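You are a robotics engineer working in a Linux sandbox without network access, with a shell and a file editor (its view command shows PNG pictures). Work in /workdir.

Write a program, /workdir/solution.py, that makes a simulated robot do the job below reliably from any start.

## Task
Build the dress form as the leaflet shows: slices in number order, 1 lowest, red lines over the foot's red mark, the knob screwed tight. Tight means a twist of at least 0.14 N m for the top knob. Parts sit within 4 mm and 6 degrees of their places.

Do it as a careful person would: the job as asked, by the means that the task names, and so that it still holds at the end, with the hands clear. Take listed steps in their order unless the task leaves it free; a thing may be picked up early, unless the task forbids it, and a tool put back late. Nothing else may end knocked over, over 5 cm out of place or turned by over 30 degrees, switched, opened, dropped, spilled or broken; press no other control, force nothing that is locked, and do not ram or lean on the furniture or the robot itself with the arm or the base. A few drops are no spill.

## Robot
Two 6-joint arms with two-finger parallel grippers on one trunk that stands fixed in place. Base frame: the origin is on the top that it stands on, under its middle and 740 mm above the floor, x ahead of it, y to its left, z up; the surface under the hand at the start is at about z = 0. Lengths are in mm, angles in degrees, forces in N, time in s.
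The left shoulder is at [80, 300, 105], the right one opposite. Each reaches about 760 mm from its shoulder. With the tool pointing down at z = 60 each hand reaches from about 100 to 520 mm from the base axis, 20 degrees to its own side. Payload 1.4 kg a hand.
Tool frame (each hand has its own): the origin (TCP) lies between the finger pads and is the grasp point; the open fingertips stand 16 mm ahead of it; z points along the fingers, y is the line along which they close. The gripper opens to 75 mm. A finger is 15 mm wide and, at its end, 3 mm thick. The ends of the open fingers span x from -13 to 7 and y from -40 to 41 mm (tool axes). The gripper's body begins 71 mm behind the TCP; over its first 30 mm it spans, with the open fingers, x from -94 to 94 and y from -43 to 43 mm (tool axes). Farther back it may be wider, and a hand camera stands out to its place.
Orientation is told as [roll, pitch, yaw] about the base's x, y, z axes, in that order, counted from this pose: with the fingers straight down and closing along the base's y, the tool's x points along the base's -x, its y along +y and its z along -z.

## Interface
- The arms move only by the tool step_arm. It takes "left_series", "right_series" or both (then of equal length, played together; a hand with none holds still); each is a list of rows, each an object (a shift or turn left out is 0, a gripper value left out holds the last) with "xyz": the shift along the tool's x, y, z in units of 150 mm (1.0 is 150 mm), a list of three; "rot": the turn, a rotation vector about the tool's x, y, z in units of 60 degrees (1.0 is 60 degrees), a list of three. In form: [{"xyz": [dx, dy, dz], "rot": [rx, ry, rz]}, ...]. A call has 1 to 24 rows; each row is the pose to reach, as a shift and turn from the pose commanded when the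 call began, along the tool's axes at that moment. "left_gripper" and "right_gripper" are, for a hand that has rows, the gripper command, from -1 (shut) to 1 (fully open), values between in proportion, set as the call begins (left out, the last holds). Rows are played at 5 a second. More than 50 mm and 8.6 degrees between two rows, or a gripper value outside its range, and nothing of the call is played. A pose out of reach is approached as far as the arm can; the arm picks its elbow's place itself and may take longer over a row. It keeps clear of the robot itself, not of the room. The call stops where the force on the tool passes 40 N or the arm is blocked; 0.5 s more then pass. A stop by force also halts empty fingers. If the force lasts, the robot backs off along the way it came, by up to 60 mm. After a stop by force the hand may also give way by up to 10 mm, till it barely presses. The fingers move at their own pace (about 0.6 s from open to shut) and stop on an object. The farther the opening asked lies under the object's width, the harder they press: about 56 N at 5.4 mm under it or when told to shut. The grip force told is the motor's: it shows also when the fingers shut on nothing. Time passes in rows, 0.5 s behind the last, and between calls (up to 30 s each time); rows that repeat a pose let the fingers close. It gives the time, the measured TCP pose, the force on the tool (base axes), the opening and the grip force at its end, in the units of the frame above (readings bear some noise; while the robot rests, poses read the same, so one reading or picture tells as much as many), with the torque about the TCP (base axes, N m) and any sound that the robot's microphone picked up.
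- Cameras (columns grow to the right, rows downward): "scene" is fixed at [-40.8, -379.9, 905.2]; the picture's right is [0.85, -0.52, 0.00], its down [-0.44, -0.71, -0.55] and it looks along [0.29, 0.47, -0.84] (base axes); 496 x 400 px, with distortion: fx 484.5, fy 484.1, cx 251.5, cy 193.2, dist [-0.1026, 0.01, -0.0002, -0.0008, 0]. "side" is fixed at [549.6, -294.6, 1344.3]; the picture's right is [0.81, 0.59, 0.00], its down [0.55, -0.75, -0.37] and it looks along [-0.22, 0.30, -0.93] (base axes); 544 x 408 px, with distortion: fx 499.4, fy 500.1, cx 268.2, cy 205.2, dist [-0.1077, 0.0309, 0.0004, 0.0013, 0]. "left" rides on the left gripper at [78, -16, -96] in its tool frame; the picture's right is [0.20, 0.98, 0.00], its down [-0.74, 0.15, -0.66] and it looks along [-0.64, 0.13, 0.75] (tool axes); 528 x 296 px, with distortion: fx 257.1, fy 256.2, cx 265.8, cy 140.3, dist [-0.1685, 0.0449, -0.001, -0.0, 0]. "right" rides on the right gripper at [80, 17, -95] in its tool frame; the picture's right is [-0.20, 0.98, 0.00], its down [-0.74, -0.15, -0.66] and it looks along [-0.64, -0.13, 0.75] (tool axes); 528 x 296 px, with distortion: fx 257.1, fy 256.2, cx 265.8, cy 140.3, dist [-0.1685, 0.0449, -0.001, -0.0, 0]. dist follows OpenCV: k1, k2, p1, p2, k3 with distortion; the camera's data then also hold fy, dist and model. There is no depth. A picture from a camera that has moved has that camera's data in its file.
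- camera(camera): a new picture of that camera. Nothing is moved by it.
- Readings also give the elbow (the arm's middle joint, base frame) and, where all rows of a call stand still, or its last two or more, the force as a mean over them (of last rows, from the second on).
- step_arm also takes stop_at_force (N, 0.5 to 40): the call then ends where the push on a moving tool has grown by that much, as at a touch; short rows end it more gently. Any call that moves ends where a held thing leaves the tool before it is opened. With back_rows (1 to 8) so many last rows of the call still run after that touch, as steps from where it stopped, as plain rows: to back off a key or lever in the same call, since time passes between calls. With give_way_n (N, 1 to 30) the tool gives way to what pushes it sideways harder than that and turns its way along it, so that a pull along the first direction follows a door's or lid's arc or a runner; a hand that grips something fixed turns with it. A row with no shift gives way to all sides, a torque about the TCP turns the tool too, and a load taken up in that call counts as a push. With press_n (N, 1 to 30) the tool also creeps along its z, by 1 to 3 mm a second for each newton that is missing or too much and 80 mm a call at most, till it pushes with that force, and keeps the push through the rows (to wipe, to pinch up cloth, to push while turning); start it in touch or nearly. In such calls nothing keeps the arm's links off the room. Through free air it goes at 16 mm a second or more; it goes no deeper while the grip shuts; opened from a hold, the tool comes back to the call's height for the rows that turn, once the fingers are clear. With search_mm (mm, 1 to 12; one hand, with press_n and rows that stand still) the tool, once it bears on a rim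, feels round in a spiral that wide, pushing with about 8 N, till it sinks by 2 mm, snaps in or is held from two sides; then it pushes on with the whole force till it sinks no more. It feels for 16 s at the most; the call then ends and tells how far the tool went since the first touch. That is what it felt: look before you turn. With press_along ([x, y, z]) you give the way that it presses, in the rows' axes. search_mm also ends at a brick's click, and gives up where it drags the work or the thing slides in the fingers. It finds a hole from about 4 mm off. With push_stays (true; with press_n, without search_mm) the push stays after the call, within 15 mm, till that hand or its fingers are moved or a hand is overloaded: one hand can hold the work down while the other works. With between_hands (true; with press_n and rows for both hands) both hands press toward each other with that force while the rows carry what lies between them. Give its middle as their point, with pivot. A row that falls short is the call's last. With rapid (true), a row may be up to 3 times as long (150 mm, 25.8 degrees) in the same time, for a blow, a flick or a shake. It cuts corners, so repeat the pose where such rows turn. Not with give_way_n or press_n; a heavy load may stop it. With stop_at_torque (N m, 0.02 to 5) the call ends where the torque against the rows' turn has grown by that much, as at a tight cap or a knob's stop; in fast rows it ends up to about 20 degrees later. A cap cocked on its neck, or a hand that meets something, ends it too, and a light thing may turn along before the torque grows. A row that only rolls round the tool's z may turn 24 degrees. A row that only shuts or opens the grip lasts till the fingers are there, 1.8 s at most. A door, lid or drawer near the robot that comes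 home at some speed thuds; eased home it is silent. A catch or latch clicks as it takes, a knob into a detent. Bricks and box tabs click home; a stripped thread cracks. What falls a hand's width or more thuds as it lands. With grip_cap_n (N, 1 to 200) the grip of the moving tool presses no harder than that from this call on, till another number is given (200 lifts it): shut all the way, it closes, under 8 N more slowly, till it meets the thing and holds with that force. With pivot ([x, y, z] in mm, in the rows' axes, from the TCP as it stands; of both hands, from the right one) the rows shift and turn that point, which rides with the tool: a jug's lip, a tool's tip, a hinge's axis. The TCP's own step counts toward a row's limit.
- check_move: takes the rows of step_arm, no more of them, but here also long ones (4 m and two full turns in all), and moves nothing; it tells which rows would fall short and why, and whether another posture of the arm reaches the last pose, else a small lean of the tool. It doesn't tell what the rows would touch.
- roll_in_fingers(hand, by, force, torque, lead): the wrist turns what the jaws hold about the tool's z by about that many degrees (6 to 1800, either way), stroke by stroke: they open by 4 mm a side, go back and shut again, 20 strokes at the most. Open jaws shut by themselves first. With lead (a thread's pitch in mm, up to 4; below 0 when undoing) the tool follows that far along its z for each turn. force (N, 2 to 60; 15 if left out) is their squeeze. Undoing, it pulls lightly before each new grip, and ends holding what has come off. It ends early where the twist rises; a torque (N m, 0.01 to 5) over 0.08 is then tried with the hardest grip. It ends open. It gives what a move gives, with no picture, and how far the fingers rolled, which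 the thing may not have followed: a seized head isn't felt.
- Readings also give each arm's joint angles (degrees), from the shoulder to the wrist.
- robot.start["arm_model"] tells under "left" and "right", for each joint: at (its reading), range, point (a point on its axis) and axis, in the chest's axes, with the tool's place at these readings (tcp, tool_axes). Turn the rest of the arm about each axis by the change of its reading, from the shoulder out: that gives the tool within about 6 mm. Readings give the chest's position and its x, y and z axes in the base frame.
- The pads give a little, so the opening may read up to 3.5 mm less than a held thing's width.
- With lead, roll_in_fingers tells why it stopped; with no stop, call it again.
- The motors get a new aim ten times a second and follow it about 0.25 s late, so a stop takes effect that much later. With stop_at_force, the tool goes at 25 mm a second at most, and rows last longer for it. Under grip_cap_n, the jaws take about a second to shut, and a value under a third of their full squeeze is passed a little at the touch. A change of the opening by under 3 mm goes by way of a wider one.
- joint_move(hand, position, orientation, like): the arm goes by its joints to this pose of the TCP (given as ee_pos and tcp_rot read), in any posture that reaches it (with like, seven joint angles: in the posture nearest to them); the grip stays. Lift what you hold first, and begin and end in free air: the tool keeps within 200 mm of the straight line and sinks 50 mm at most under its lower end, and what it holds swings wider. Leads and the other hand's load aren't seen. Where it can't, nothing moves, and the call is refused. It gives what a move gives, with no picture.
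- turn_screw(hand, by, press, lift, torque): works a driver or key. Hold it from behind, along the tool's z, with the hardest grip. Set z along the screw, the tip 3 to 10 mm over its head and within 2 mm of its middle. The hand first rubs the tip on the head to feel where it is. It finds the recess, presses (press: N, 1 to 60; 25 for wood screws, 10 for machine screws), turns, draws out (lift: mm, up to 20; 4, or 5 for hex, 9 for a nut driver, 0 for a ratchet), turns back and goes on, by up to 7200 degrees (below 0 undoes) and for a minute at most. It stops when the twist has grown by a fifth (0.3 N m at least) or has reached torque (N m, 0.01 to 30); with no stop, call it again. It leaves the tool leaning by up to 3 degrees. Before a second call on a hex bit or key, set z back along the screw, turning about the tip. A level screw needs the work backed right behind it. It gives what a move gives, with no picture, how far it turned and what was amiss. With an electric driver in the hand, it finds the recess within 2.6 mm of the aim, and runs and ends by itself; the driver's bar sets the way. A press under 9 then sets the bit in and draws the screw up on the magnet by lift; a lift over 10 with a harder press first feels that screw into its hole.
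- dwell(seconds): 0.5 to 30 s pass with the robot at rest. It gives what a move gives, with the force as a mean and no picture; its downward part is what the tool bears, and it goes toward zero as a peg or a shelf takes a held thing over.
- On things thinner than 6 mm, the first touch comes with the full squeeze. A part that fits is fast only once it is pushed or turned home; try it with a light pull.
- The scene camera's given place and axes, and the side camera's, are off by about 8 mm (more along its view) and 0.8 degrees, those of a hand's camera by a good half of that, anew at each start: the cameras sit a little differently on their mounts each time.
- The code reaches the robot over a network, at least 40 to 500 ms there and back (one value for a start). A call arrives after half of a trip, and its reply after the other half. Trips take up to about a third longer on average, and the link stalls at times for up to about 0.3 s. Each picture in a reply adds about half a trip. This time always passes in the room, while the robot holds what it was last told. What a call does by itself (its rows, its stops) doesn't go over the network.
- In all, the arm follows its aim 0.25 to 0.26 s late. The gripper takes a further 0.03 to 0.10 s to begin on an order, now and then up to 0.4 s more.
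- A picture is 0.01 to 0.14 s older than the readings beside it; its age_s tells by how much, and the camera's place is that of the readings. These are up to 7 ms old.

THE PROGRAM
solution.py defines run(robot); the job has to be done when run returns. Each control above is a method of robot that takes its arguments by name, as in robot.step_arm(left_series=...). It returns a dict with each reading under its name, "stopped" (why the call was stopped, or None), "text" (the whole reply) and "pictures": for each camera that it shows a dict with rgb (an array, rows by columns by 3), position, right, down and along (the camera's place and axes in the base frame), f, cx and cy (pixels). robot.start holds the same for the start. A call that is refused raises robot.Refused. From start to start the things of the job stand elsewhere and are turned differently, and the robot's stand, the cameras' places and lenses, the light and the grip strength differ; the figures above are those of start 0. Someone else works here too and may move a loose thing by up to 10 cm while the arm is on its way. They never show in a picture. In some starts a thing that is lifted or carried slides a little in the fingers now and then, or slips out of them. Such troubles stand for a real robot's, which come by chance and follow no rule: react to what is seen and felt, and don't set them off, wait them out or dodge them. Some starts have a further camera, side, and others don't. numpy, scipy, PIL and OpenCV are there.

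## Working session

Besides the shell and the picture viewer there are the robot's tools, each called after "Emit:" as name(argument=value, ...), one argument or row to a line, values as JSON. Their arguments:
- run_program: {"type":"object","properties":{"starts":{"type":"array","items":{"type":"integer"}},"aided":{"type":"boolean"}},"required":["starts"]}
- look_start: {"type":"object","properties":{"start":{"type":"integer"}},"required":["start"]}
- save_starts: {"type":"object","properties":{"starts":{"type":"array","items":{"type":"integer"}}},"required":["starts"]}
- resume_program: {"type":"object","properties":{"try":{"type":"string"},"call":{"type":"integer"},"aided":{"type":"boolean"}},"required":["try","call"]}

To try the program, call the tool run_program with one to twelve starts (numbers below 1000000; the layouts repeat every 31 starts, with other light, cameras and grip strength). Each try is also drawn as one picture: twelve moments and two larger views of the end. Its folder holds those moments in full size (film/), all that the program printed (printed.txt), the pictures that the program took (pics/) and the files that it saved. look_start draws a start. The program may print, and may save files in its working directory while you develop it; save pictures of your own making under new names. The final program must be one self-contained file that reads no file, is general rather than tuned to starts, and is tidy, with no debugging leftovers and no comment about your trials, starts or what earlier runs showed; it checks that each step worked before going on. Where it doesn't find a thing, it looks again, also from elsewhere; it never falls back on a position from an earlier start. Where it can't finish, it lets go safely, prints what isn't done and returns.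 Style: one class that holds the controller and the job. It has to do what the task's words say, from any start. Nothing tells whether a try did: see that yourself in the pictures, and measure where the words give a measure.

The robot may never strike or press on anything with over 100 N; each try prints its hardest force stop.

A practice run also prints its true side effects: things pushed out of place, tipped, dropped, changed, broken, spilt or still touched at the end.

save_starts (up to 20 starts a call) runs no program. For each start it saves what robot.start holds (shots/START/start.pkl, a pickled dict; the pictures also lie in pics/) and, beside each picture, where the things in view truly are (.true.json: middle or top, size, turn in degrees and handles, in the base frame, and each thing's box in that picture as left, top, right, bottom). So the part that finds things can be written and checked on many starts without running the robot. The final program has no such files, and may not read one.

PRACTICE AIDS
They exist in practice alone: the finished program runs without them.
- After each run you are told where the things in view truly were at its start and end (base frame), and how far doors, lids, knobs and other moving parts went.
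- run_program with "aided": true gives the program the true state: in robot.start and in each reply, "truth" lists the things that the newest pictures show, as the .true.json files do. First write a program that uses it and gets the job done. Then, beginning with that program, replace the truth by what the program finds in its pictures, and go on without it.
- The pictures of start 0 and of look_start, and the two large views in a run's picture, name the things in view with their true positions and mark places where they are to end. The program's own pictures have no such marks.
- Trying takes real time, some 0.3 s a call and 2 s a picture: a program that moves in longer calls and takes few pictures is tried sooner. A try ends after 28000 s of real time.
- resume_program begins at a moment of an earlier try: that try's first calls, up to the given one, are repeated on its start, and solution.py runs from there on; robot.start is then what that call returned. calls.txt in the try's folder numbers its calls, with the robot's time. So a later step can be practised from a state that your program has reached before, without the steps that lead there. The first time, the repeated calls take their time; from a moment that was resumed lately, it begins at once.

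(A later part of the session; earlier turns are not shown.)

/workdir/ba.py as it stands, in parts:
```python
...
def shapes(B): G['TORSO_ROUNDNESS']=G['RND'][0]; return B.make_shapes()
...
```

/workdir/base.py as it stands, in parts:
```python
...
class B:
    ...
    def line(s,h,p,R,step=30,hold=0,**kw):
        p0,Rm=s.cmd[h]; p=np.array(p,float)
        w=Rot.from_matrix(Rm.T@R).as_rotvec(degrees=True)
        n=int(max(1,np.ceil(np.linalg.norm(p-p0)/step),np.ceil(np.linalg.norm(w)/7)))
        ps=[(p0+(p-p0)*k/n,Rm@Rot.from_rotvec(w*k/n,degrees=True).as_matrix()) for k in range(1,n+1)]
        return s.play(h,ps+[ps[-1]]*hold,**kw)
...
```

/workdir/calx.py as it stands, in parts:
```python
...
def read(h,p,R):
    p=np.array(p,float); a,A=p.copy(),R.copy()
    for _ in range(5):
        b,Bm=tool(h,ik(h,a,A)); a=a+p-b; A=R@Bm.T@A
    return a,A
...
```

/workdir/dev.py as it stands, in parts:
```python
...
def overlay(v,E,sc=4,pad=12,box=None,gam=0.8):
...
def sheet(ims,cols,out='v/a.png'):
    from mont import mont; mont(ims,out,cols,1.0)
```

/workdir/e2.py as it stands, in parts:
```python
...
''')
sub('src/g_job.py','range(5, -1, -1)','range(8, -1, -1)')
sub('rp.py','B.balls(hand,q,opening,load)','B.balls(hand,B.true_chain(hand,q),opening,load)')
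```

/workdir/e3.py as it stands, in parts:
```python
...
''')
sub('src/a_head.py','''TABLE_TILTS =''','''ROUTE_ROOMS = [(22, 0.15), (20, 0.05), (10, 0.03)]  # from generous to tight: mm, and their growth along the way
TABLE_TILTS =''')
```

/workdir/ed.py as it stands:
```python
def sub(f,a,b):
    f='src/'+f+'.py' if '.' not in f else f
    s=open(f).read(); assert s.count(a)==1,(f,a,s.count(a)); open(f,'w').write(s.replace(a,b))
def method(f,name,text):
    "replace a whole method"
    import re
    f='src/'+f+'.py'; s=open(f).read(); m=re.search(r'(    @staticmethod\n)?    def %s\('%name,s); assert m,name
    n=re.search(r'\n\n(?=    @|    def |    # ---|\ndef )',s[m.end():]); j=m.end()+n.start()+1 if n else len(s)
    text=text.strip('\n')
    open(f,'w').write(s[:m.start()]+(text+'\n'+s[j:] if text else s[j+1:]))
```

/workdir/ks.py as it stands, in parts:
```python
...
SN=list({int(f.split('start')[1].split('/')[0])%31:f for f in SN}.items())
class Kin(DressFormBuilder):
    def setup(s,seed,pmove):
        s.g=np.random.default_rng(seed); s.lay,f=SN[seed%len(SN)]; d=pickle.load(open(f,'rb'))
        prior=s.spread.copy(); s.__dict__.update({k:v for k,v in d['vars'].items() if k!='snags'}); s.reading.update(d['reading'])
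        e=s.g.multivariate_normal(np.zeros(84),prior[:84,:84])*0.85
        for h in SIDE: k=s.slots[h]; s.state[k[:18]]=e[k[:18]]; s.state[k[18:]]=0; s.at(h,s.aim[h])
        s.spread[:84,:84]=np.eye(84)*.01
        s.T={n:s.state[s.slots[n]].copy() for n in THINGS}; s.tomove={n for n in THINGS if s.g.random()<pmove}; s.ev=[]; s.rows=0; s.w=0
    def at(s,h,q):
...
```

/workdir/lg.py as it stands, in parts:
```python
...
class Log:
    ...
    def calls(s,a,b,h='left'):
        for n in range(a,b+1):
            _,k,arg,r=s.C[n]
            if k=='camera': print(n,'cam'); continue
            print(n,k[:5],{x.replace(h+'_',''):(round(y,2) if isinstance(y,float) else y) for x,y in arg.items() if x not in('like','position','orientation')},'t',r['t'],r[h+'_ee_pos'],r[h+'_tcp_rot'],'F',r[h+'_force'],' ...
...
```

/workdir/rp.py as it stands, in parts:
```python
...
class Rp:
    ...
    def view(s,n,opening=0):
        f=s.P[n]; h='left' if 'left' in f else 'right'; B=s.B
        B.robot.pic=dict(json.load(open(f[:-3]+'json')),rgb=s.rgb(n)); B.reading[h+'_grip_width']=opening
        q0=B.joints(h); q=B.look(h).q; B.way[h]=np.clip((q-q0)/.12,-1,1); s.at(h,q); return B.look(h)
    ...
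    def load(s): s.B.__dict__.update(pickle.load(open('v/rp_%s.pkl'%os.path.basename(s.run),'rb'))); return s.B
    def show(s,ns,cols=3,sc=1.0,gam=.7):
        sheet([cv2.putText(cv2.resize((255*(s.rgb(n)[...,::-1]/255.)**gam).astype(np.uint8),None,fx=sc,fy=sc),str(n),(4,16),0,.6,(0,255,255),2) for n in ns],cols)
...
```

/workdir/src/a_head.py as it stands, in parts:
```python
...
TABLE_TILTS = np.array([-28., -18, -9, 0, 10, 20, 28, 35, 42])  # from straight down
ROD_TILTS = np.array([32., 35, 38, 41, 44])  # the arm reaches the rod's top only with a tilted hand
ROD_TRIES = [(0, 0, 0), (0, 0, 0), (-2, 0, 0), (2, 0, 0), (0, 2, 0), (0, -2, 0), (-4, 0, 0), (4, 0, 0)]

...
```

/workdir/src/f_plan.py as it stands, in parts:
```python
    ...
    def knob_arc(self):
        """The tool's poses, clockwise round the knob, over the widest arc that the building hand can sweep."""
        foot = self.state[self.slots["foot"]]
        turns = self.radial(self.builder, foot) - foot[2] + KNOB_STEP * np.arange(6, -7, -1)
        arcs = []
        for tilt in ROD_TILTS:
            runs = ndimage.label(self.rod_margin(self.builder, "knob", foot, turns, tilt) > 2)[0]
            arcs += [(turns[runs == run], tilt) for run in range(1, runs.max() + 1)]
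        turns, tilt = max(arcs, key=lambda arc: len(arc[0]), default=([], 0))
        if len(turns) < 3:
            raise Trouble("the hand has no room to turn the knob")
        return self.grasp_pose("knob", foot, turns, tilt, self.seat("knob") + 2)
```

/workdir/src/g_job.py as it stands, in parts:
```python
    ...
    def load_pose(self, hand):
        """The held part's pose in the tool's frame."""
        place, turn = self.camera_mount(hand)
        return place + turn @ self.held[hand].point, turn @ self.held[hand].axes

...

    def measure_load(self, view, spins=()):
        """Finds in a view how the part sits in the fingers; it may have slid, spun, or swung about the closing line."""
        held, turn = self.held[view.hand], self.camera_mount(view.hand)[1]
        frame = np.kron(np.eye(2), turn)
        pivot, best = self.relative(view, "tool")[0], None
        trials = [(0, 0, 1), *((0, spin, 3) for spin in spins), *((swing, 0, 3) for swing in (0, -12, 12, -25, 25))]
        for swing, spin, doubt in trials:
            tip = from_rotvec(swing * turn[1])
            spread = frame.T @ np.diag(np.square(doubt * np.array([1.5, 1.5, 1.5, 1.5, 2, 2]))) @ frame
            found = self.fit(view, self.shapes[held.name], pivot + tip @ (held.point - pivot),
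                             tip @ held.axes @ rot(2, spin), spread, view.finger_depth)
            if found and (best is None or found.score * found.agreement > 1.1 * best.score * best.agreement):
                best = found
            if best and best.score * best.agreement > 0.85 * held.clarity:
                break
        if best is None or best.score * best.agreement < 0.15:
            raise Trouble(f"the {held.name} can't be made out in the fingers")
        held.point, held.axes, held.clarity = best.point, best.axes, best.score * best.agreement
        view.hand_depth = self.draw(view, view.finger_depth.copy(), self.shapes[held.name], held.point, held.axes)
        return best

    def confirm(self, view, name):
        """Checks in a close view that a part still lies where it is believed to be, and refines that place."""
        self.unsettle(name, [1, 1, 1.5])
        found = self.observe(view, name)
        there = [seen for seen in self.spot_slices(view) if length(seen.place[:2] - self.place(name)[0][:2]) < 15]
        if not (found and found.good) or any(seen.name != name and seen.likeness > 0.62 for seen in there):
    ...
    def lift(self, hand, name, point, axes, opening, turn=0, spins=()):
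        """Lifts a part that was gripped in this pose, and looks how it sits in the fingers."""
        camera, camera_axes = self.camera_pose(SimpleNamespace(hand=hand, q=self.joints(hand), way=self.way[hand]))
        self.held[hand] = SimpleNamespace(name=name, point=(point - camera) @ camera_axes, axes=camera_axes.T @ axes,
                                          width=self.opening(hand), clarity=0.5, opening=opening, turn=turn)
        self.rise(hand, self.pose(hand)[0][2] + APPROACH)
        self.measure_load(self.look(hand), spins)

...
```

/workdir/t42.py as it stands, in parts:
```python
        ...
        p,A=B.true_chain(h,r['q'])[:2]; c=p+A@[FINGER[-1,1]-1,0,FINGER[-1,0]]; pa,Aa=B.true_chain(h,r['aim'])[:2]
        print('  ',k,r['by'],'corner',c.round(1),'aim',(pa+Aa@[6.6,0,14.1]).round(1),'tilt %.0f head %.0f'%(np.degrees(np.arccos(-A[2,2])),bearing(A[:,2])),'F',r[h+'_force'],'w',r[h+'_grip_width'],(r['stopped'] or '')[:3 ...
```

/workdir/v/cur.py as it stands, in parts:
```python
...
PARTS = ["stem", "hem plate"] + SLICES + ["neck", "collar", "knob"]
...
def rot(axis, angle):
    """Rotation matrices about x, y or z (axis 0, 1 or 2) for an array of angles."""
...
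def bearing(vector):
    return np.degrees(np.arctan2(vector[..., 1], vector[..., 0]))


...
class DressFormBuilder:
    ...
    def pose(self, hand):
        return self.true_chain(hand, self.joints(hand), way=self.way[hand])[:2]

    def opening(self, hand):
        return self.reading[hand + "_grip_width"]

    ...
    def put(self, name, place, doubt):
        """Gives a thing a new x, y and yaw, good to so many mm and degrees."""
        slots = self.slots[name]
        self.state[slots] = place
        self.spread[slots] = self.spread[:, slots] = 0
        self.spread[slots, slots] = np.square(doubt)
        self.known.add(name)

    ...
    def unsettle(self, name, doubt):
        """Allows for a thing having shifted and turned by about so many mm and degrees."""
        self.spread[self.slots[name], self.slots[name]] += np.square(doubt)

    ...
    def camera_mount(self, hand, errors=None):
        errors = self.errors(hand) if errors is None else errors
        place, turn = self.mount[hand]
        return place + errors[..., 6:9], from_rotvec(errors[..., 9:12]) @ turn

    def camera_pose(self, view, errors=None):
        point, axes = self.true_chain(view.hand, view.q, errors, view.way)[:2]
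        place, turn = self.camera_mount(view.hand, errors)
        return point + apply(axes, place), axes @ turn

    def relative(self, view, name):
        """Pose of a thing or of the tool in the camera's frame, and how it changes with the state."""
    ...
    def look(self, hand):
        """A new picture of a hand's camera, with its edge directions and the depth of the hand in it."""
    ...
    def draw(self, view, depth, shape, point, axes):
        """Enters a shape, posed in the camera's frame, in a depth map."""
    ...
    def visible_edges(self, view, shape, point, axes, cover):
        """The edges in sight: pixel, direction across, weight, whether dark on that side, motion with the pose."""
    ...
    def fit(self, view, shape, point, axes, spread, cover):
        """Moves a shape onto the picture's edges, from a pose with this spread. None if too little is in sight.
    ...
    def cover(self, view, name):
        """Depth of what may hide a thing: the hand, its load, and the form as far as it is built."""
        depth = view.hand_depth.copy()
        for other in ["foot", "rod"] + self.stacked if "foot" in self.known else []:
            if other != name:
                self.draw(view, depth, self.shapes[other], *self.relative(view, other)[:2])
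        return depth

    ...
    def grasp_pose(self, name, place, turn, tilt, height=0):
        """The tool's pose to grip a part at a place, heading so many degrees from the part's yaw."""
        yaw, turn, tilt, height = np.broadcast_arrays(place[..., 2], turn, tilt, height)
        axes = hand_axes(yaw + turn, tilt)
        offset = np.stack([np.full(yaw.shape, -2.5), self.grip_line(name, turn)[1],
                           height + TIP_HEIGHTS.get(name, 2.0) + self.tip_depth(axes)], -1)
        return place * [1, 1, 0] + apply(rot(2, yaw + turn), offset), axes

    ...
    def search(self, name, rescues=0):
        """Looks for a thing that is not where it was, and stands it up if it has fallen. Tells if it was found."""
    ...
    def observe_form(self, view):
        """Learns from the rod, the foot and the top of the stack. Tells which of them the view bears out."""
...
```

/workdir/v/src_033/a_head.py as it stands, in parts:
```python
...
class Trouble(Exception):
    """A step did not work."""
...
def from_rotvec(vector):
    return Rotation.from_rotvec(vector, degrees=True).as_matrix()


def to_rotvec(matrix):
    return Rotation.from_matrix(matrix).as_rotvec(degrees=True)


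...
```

View /workdir/v/a.png

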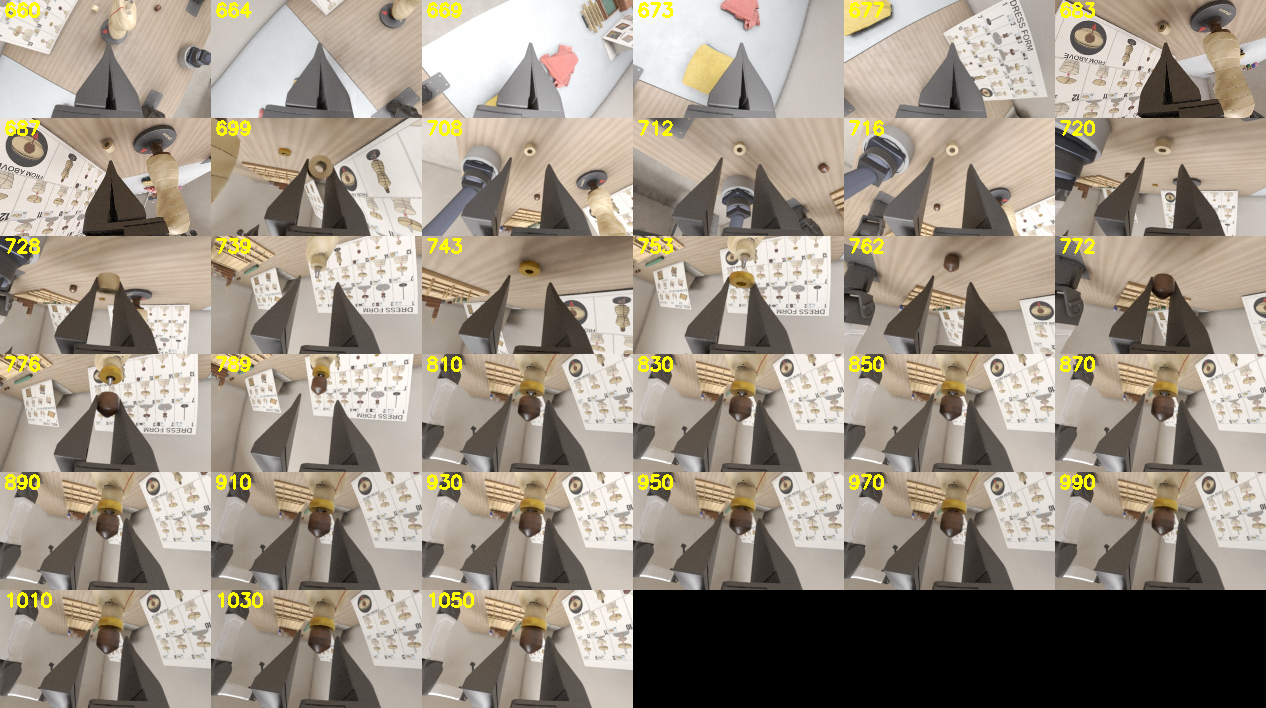

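```bash
cd /workdir && cat > t56.py <<'E'
from rp import *
R=Rp('036_start100'); T={int(l.split()[0]):l.split()[1] for l in open(R.run+'/calls.txt')}
N=[n for n in R.N if 560<n<616]; print([(n,T[n]) for n in N][:150])
R.show(N[:12],3,.8)
E
python3 t56.py | cut -c1-2500; cat v/ks0.txt v/ks1.txt | cut -c1-600
```

```text
[(565, '1114.1'), (573, '1125.2'), (581, '1136.3'), (586, '1143.2'), (594, '1154.5'), (603, '1169.2'), (605, '1171.9'), (607, '1174.5'), (609, '1177.3'), (611, '1180.2'), (613, '1185.0'), (615, '1187.6')]
1 L12 l 14 106s  | set_foot noroute22 | slice2 pick-0 | slice3 drag | fit_knob arc84
```

View /workdir/v/a.png

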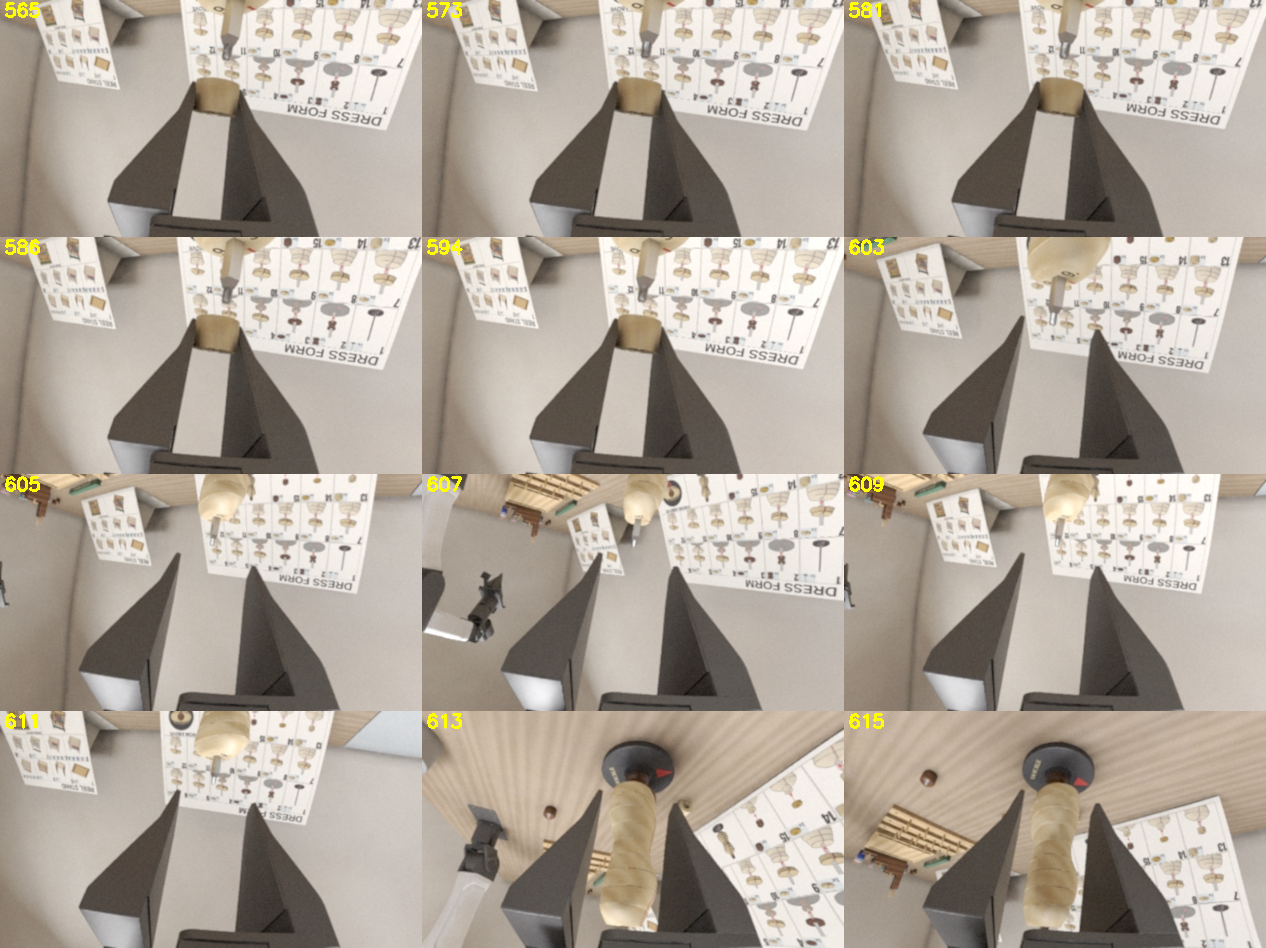

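```bash
cd /workdir && python3 rp.py 036_start100 | head -2; cat > t57.py <<'E'
from rp import *
R=Rp('036_start100'); B=R.load(); B.builder=h='left' if 'left' in R.P[565] else 'right'
N=[n for n in R.N if 520<n<604]; print(h,N)
B.put('foot',[352,65,111],[3,3,3]); B.stacked=PARTS[:11]
for n in (613,615): B.observe_form(R.view(n,44))
R.show([n for n in N if n<566][-9:],3,.8); os.rename('v/a.png','v/b.png')
ims=[]
for n in [n for n in N if 550<n<600]:
    v=R.view(n,24.5); B.unsettle('foot',1.5); seen=B.observe_form(v)
    rp_,ra,_=B.relative(v,'rod'); tp,ta,_=B.relative(v,'tool'); P,A=B.pose(h)
    tilt=np.degrees(np.arccos(-A[2,2])); p,a=B.grasp_pose('neck',np.zeros(3),0,tilt)
    pt,ax=tp+ta@(a.T@-p),ta@a.T; best=None
    for k in range(12):
        f=B.fit(v,B.shapes['neck'],pt,ax,np.diag([3,3,4,8,8,8])**2.,v.finger_depth)
        if f and (best is None or f.score*f.agreement>best.score*best.agreement): best=f
    fr=rot(2,bearing(A[:,2])).T@B.camera_pose(v)[1]
    print(n,seen,'tilt %.0f'%tilt,'sc %.2f %.2f'%(best.score,best.agreement),'neck-rod',fr@(best.point-rp_),'neck-nominal',fr@(best.point-pt),'axis',fr@best.axes[:,2],'tcp-rod',fr@(tp-rp_))
    ims.append(overlay(v,[B.visible_edges(v,B.shapes['neck'],best.point,best.axes,v.finger_depth),B.visible_edges(v,B.shapes['rod'],rp_,ra,B.cover(v,'rod'))],3,box=(220,10,330,165)))
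sheet(ims,4)
E
python3 t57.py
```

```text
left [ 0.07  0.23  0.39  3.65 -0.77 -1.34 -1.83 -1.94  5.64 -0.2   0.02 -0.81 17.87  1.92 -4.77  0.14 -1.31 -0.  ]
right [-0.11  0.25  0.41  0.89  0.04  2.41  3.14 -4.93 -0.28  0.36 -0.43  0.73  4.79 -1.25  0.65  0.05 -0.43 -0.  ]
left [525, 527, 529, 537, 539, 541, 549, 557, 565, 573, 581, 586, 594, 603]
557 {'slice 9'} tilt 51 sc 0.70 0.78 neck-rod [ 0.91  0.06 10.84] neck-nominal [-4.17 -1.39  0.84] axis [-0.04  0.01  1.  ] tcp-rod [ 2.58  1.45 26.76]
565 {'slice 9'} tilt 51 sc 0.71 0.80 neck-rod [-3.9  -2.77 15.55] neck-nominal [-4.06 -1.38  0.84] axis [-0.04  0.01  1.  ] tcp-rod [-2.35 -1.38 31.49]
573 {'slice 9'} tilt 50 sc 0.72 0.77 neck-rod [ 1.71 -0.09 14.9 ] neck-nominal [-3.9  -1.2   0.93] axis [-0.03  0.01  1.  ] tcp-rod [ 3.11  1.07 30.83]
581 {'slice 9'} tilt 51 sc 0.69 0.76 neck-rod [-1.65  1.56 14.99] neck-nominal [-3.69 -1.17  0.82] axis [-0.03  0.01  1.  ] tcp-rod [-0.46  2.69 30.96]
586 {'slice 9'} tilt 50 sc 0.71 0.75 neck-rod [-1.83 -3.29 11.44] neck-nominal [-4.09 -1.37  0.87] axis [-0.02  0.01  1.  ] tcp-rod [-0.24 -1.92 27.42]
594 {'slice 9'} tilt 50 sc 0.72 0.74 neck-rod [-6.95 -0.3  12.92] neck-nominal [-4.08 -1.38  0.86] axis [-0.03  0.01  1.  ] tcp-rod [-5.37  1.1  28.9 ]
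```

View /workdir/v/a.png

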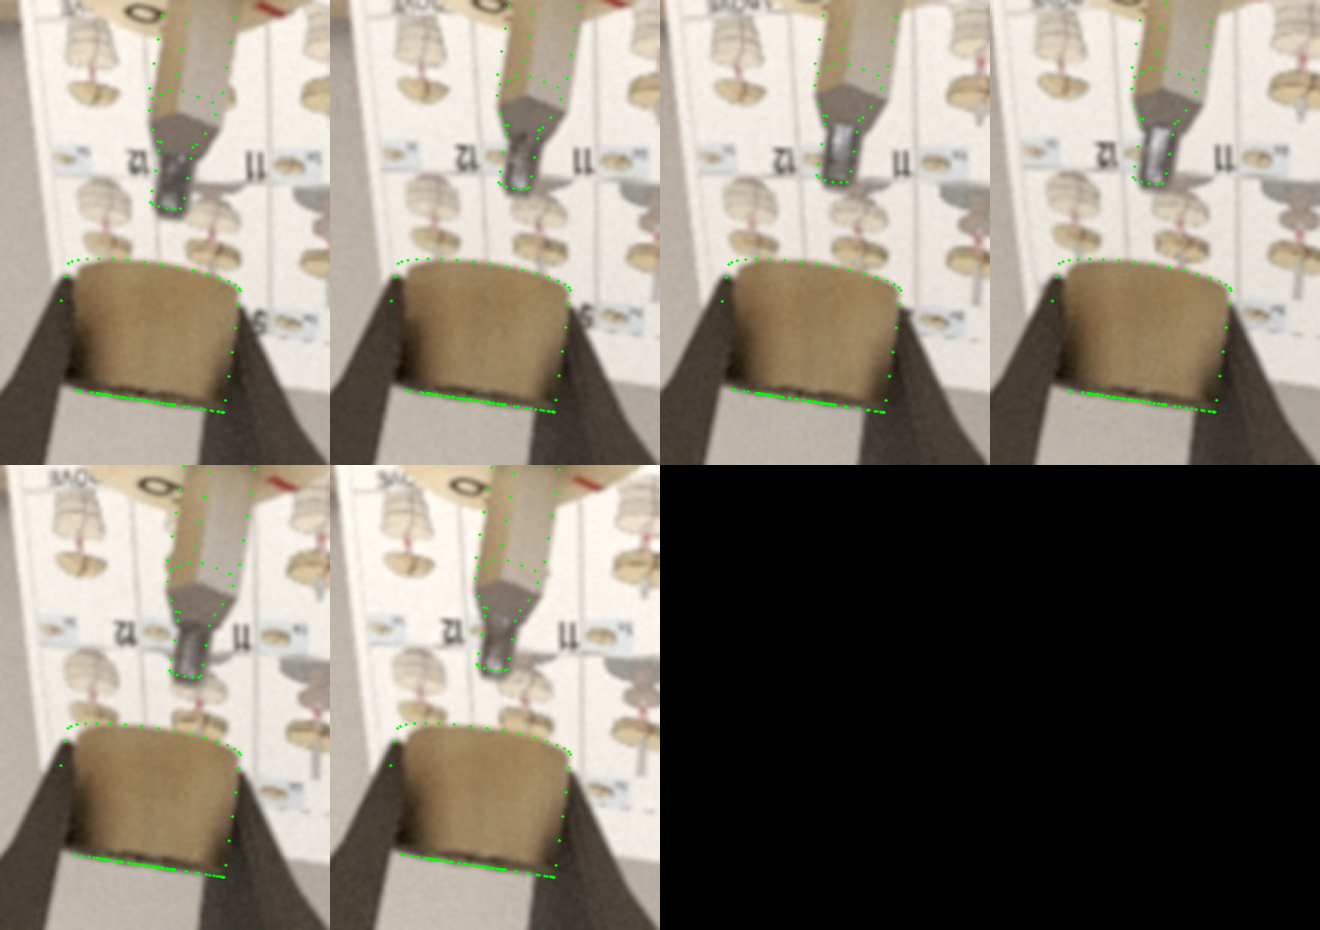

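View /workdir/v/b.png

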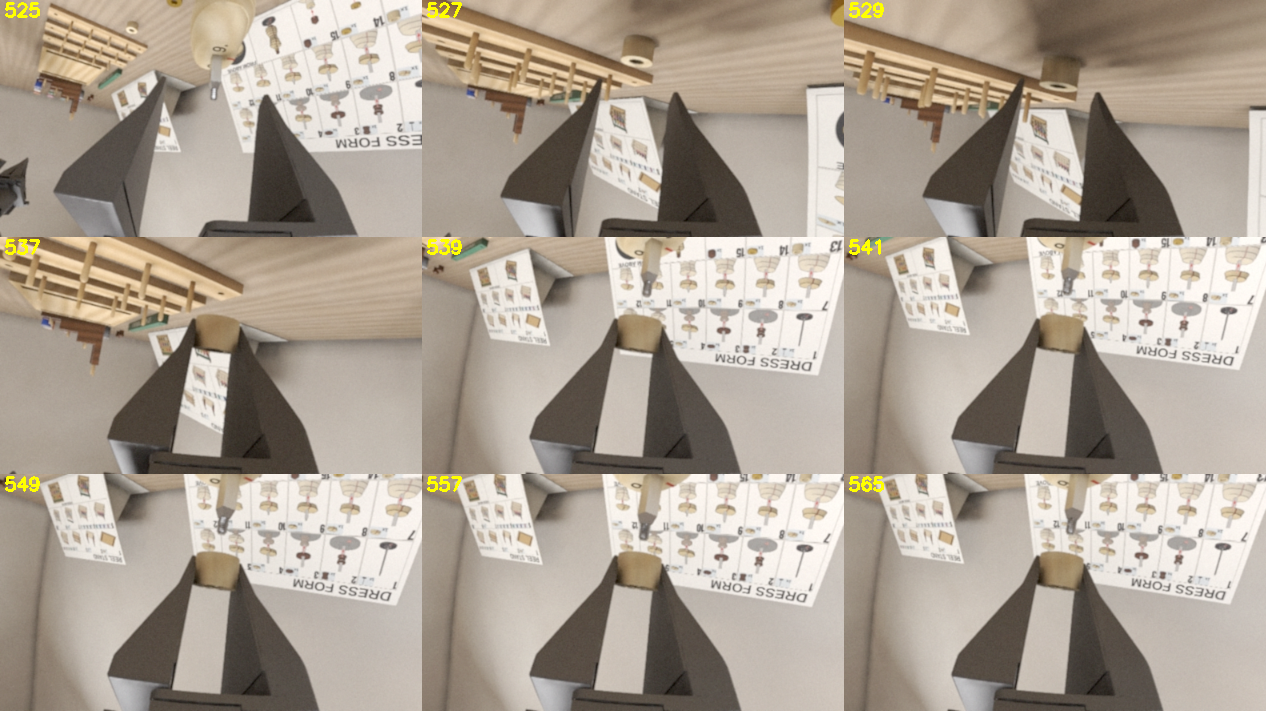

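```bash
cd /workdir && cat > t58.py <<'E'
import glob,re,numpy as np,collections
np.set_printoptions(precision=1,suppress=True,linewidth=200)
D=collections.defaultdict(list)
for f in sorted(glob.glob('runs/028*/detail.txt')+glob.glob('runs/03[457]*/detail.txt')):
    cur=None
    def flush():
        if cur and cur['low']: D[(cur['name'] if 'slice' not in cur['name'] else 'slice',cur['tilt'])].append(cur)
    for l in open(f):
        m=re.search(r'pick (\w+) ([a-z ]+?(?: \d)?) (\d+) (-?[\d.]+) \[',l)
        if m: flush(); cur=dict(f=f[5:-11],name=m[2],tilt=float(m[4]),mv=np.zeros(3),rt=np.zeros(3),low=0,bad=0,true=0)
        m=re.search(r'load sc (\S+) ag (\S+) moved \[(.*?)\] \[(.*?)\] tilt (\S+) true (\S+)',l)
        if m and cur: cur['mv']+=np.array(m[3].split(),float); cur['rt']+=np.array(m[4].split(),float); cur['est']=float(m[5]); cur['true']=m[6]
        if ' lower ' in l and cur: cur['low']+=1; cur['bad']+='False' in l and cur['name']!='knob'
    flush()
for k in sorted(D):
    L=D[k]; M=np.array([np.r_[c['mv'],c['rt'][1]] for c in L]); print(k,len(L),'mean',M.mean(0),'sd',M.std(0),'blocked',sum(c['bad']>0 for c in L),[(c['f'],c['bad'],c['mv'],c['rt'][1].round(),c['true']) for c in L if c['bad']>1 or abs(c['rt'][1])>5][:3])
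E
python3 t58.py | cut -c1-330; cat v/ks0.txt v/ks1.txt | cut -c1-600
```

```text
('collar', 32.0) 14 mean [-0.7  0.2  1.  -0.2] sd [1.5 1.4 1.4 0.4] blocked 0 []
('collar', 35.0) 5 mean [ 0.7  0.5  0.3 -0.2] sd [0.7 0.7 1.  0.3] blocked 1 []
('collar', 38.0) 4 mean [ 0.4  0.9 -0.6 -0.4] sd [1.2 0.9 0.9 0.5] blocked 0 []
('collar', 41.0) 4 mean [ 0.2 -0.1 -0.1  0.2] sd [0.9 0.4 1.3 0.2] blocked 0 []
('collar', 44.0) 1 mean [-0.3  0.2  0.8  0.1] sd [0. 0. 0. 0.] blocked 0 []
('hem plate', 32.0) 17 mean [-0.7  0.1  0.9 -0.5] sd [1.9 0.8 1.3 0.4] blocked 0 []
('hem plate', 35.0) 7 mean [ 0.5  0.3  0.1 -0.2] sd [0.8 1.1 0.8 0.3] blocked 0 []
('hem plate', 38.0) 3 mean [-1.3 -0.1  1.3 -0.6] sd [0.8 2.5 0.4 0.3] blocked 0 []
('hem plate', 41.0) 2 mean [-0.1  1.1  0.1 -0.4] sd [0.3 0.5 0.1 0.2] blocked 0 []
('knob', 32.0) 11 mean [-0.7  0.4  0.2 -1.7] sd [0.9 1.  1.1 1.8] blocked 0 [('034_start34', 0, array([-0.2,  0.5,  0.5]), np.float64(-7.0), '0')]
('knob', 35.0) 8 mean [-0.7  0.7  2.2 -1.8] sd [3.  1.  1.3 3.6] blocked 0 [('034_start32', 0, array([-4.5,  1.6,  3.7]), np.float64(-7.0), '0'), ('035_start55', 0, array([-2.6,  0.4,  1.4]), np.float64(-8.0), '0')]
('knob', 38.0) 4 mean [-1.6  0.4  1.4 -2. ] sd [1.5 0.6 1.8 1.1] blocked 0 []
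('knob', 41.0) 2 mean [-2.1  1.1  1.6 -2.2] sd [0.3 0.1 0.2 1.9] blocked 0 []
('knob', 44.0) 3 mean [-1.  -0.2  1.  -0.8] sd [0.9 0.3 0.4 0.4] blocked 0 []
('neck', 32.0) 16 mean [-0.5 -0.   0.3  0.1] sd [0.8 0.6 0.6 0.3] blocked 1 []
('neck', 35.0) 6 mean [0.2 0.1 0.  0.2] sd [0.8 0.7 0.7 0.5] blocked 0 []
('neck', 38.0) 4 mean [-0.1  0.7 -0.5 -0.2] sd [0.6 0.3 0.7 0.3] blocked 0 []
('neck', 41.0) 1 mean [-1.2  0.9 -0.4 -0.2] sd [0. 0. 0. 0.] blocked 0 []
('neck', 44.0) 1 mean [ 0.1  0.2 -1.2  0.8] sd [0. 0. 0. 0.] blocked 0 []
('slice', 32.0) 52 mean [ 0.1  0.2  0.  -0.1] sd [1.3 0.9 1.4 0.3] blocked 1 [('034_start53', 3, array([-0.9,  0.8, -0. ]), np.float64(0.0), '2')]
('slice', 35.0) 140 mean [ 0.4  0.2 -0.2 -0.1] sd [1.3 1.  1.2 0.3] blocked 1 []
('slice', 38.0) 45 mean [-0.   0.4 -0.2 -0.1] sd [0.8 1.  0.9 0.3] blocked 0 []
('slice', 41.0) 9 mean [ 0.4 -0.2 -0.   0.1] sd [1.8 1.  1.2 0.3] blocked 0 []
('slice', 44.0) 14 mean [ 0.   0.2 -0.3  1.3] sd [1.2 1.1 0.5 5.5] blocked 1 [('028_start51', 5, array([-3.2, -2. ,  0.5]), np.float64(21.0), '3')]
('stem', 32.0) 4 mean [ 0.1  0.5 -0.1 -0.9] sd [0.6 0.6 0.4 0.5] blocked 0 []
('stem', 35.0) 19 mean [ 0.5  0.2 -0.4 -0.6] sd [1.3 0.5 1.  0.5] blocked 2 []
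('stem', 38.0) 4 mean [-0.2 -0.1 -0.3 -0.6] sd [1.  0.4 0.4 0.3] blocked 0 []
('stem', 41.0) 1 mean [ 0.4 -0.1 -0.5  0.1] sd [0. 0. 0. 0.] blocked 0 []
('stem', 44.0) 1 mean [0.9 0.8 0.3 2.7] sd [0. 0. 0. 0.] blocked 1 []
1 L12 l 14 106s  | set_foot noroute22 | slice2 pick-0 | slice3 drag | fit_knob arc84
3 L4 l 14 130s  | slice2 drag | fit_knob arc84
```

```bash
cd /workdir && grep -c "pick .* 44.0 " runs/028*/detail.txt runs/03[457]*/detail.txt | grep -v ":0" | tr '\n' ' '; echo; cp -r src v/src_038; cat > e4.py <<'E'
from ed import *
method('g_job','measure_load','''
    def measure_load(self, view, spins=()):
        """Finds in a view how the part sits in the fingers; it may have slid, spun, or swung about the closing line.

        The fit starts from where the part came to rest, so that an error in it can't add up from look to look.
        """
        held, turn = self.held[view.hand], self.camera_mount(view.hand)[1]
        frame, pivot = np.kron(np.eye(2), turn), self.relative(view, "tool")[0]
        trials = [(held.rest, 0, 0, 1), (held, 0, 0, 1), *((held, 0, spin, 3) for spin in spins),
                  *((held, swing, 0, 3) for swing in (0, -12, 12, -25, 25))]
        best, clarity, moved = None, 0, False
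        for start, swing, spin, doubt in trials:
            tip = from_rotvec(swing * turn[1])
            spread = frame.T @ np.diag(np.square(doubt * np.array([1.5, 1.5, 1.5, 1.5, 2, 2]))) @ frame
            found = self.fit(view, self.shapes[held.name], pivot + tip @ (start.point - pivot),
                             tip @ start.axes @ rot(2, spin), spread, view.finger_depth)
            if found and found.score * found.agreement > 1.1 * clarity:
                best, clarity, moved = found, found.score * found.agreement, start is held
            if start is held and clarity > 0.85 * held.clarity:
                break
        if clarity < 0.15:
            raise Trouble(f"the {held.name} can't be made out in the fingers")
        held.point, held.axes, held.clarity, held.rest = best.point, best.axes, clarity, best if moved else held.rest
        view.hand_depth = self.draw(view, view.finger_depth.copy(), self.shapes[held.name], held.point, held.axes)
        return best
''')
sub('src/g_job.py','''        self.held[hand] = SimpleNamespace(name=name, point=(point - camera) @ camera_axes, axes=camera_axes.T @ axes,
                                          width=self.opening(hand), clarity=0.5, opening=opening, turn=turn)
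''','''        rest = SimpleNamespace(point=(point - camera) @ camera_axes, axes=camera_axes.T @ axes)
        self.held[hand] = SimpleNamespace(name=name, point=rest.point, axes=rest.axes, rest=rest, clarity=0.5,
                                          width=self.opening(hand), opening=opening, turn=turn)
''')
sub('src/a_head.py','''ROD_TILTS = np.array([32., 35, 38, 41, 44])  # the arm reaches the rod's top only with a tilted hand
''','''ROD_TILTS = np.array([32., 35, 38, 41])  # less won't reach the rod's top, more shows the held part edge-on
''')
sub('src/f_plan.py','''        for tilt in ROD_TILTS:
''','''        for tilt in [*ROD_TILTS, 44]:
''')
E
python3 e4.py; awk 'length>120' src/*.py
cat > t59.py <<'E'
from lg import *
def seq(run,names):
    L=Log(run); B=L.B; cur=None
    for n,e in sorted(L.L.items()):
        h=e['hand']; H=e['held'][h]
        if not H or H.name not in names or e['by'] not in('lift','aim_at_rod','lift_off','held_gap'): continue
        v=L.view(n)
        if e['by']=='lift': cur=copy.deepcopy(H); cur.rest=SimpleNamespace(point=cur.point,axes=cur.axes); p0=B.load_pose(h); print(run,H.name)
        old=B.load_pose(h); B.held[h]=cur; B.measure_load(v); new=B.load_pose(h)
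        print('  ',n,e['by'][:6],'old(before)',old[0]-p0[0],'%.1f'%to_rotvec(old[1]@p0[1].T)[1],'new',new[0]-p0[0],'%.1f'%to_rotvec(new[1]@p0[1].T)[1],'%.2f'%cur.clarity,'true',e['truth'][H.name]['tilt'])
seq('034_start32',['knob']); seq('035_start55',['knob']); seq('034_start34',['knob'])
import re
t=open('runs/028_start51/detail.txt').read(); print(re.findall(r'pick \w+ (slice \d) \d+ 44',t))
seq('028_start51',re.findall(r'pick \w+ (slice \d) \d+ 44',t))
E
python3 t59.py | cut -c1-140; cat v/ks0.txt v/ks1.txt | cut -c1-600
```

```text
runs/028_start46/detail.txt:2 runs/028_start47/detail.txt:2 runs/028_start49/detail.txt:1 runs/028_start51/detail.txt:3 runs/034_start38/detail.txt:1 runs/034_start53/detail.txt:1 runs/034_start56/detail.txt:1 runs/034_start58/detail.txt:1 runs/034_start59/detail.txt:1 runs/035_start61/detail.txt:3 runs/035_start79/detail.txt:2 runs/035_start81/detail.txt:1 runs/037_start104/detail.txt:2 
034_start32 knob
   537 lift old(before) [0. 0. 0.] 0.0 new [-2.3   1.15  2.04] 0.6 0.65 true 0
   539 aim_at old(before) [-2.29  1.15  2.02] 0.6 new [-2.08  0.93  1.73] 0.7 0.60 true 1
   543 held_g old(before) [-2.63  1.23  2.4 ] -0.1 new [-3.45  1.54  3.16] -1.8 0.45 true 0
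035_start55 knob
   487 lift old(before) [0. 0. 0.] 0.0 new [ 0.21  0.07 -0.97] -0.4 0.43 true 1
   489 aim_at old(before) [ 0.41  0.15 -1.1 ] 0.1 new [-0.46  0.1  -0.23] -1.1 0.58 true 1
   494 held_g old(before) [-0.15  0.25 -0.53] -0.4 new [-2.14  0.69  1.2 ] -4.5 0.40 true 0
034_start34 knob
   555 lift old(before) [0. 0. 0.] 0.0 new [ 0.6  -0.09  0.39] -1.6 0.53 true 0
   557 aim_at old(before) [ 0.6  -0.09  0.4 ] -1.6 new [ 0.71 -0.22  0.31] -1.6 0.57 true 3
   559 aim_at old(before) [ 0.5  -0.05  0.4 ] -2.4 new [ 0.65 -0.15  0.49] -0.9 0.62 true 3
   563 held_g old(before) [0.31 0.02 0.67] -2.1 new [-0.68  0.3   0.59] -10.1 0.45 true 0
['slice 8', 'slice 9']
028_start51 slice 8
   421 lift old(before) [0. 0. 0.] 0.0 new [1.3  0.38 2.7 ] 0.1 0.58 true 8
028_start51 slice 8
   441 lift old(before) [0. 0. 0.] 0.0 new [-0.33  0.35  0.13] -0.1 0.28 true 3
   443 aim_at old(before) [-0.42  0.34  0.24] -0.1 new [-0.45  0.33  0.14] -0.2 0.27 true 0
   445 aim_at old(before) [-0.44  0.34  0.2 ] -0.1 new [-0.35  0.37  0.12] -0.1 0.28 true 0
028_start51 slice 9
   462 lift old(before) [0. 0. 0.] 0.0 new [ 8.2  -2.28 -0.26] 24.5 0.25 true 1
   464 aim_at old(before) [ 6.98 -2.01 -0.02] 25.5 new [ 7.27 -2.5  -0.75] 26.3 0.31 true 26
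   466 aim_at old(before) [ 6.73 -2.99  0.15] 26.4 new [ 7.8  -2.04 -1.51] 25.9 0.26 true 27
   474 lift_o old(before) [ 7.   -2.62 -0.58] 26.5 new [ 6.2  -2.63 -0.37] 23.3 0.26 true 25
   484 lift_o old(before) [ 5.95 -3.18  0.16] 23.4 new [-2.83 -1.67  0.34] 16.5 0.58 true 9
   489 lift_o old(before) [ 1.1  -2.75 -3.17] 17.9 new [-3.15 -1.18  0.69] 17.3 0.67 true 2
   497 lift_o old(before) [-2.24 -2.31 -0.57] 17.1 new [-3.32 -1.3   0.68] 20.1 0.61 true 3
4 L5 l 14 184s  | set_foot noroute22 | stem pick-1 | slice6 drag | fit_knob arc70
1 L12 l 14 106s  | set_foot noroute22 | slice2 pick-0 | slice3 drag | fit_knob arc84
3 L4 l 14 130s  | slice2 drag | fit_knob arc84
```

```bash
cd /workdir && cat v/ks0.txt v/ks1.txt | cut -c1-400; pkill -f ks.py; sleep 1; python3 - <<'E'
from ed import *
# the stand-in needs no smoothing of routes: skip it to test more cases
sub('ks.py',"class Kin(DressFormBuilder):","""_s=open('v/cur.py').read().replace('for _ in range(60):','for _ in range(3):'); exec(compile(_s,'v/cur.py','exec'))
class Kin(DressFormBuilder):""")
E
(timeout 570 python3 ks.py 5 100 2 > v/ks1.txt 2>&1 & timeout 570 python3 ks.py 6 100 2 > v/ks0.txt 2>&1; wait); cat v/ks0.txt v/ks1.txt | cut -c1-600
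```

```text
4 L5 l 14 184s  | set_foot noroute22 | stem pick-1 | slice6 drag | fit_knob arc70
1 L12 l 14 106s  | set_foot noroute22 | slice2 pick-0 | slice3 drag | fit_knob arc84
3 L4 l 14 130s  | slice2 drag | fit_knob arc84
6 L23 l 14 39s  | hemplate pick-2 | slice2 drag | fit_knob arc84
8 L9 r 14 40s  | fit_knob arc70
10 L13 l 14 43s  | slice2 drag | slice9 drag drag | fit_knob arc84
12 L16 l 14 46s  | fit_knob arc84
14 L18 r 14 48s  | slice3 noroute22 | fit_knob arc84
16 L1 l 14 44s  | fit_knob arc84
18 L7 l 14 53s  | slice9 drag drag drag | fit_knob arc84
20 L19 l 14 34s  | slice2 drag | fit_knob arc84
22 L22 l 14 33s  | fit_knob arc70
24 L27 l 14 61s  | neck pick-1 | fit_knob arc84
26 L24 l 14 43s  | set_foot noroute22 noroute20 | fit_knob arc84
28 L29 l 14 38s  | slice9 drag | fit_knob arc84
30 L10 l 14 47s  | slice5 pick-1 | slice8 drag | fit_knob arc70
5 L8 l 14 43s  | hemplate pick-0 | slice9 drag | fit_knob arc84
7 L6 r 14 53s  | stem pick-2 | slice2 drag | slice9 drag | fit_knob arc84
9 L11 l 14 34s  | fit_knob arc84
11 L15 r 14 46s  | stem pick-1 | fit_knob arc84
13 L17 l 14 53s  | slice9 drag | fit_knob arc84
15 L20 r 14 60s  | fit_knob arc84
17 L3 l 14 40s  | set_foot noroute22 | fit_knob arc70
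19 L14 l 14 45s  | stem pick-3 | slice8 drag | fit_knob arc84
21 L21 l 14 36s  | fit_knob arc84
23 L25 l 14 74s  | slice2 drag drag | slice9 drag drag drag drag <no grip takes the slice 9 to the rod> | fit_knob arc84
25 L28 l 14 49s  | slice3 drag-1 | neck pick-7 | fit_knob arc84
```

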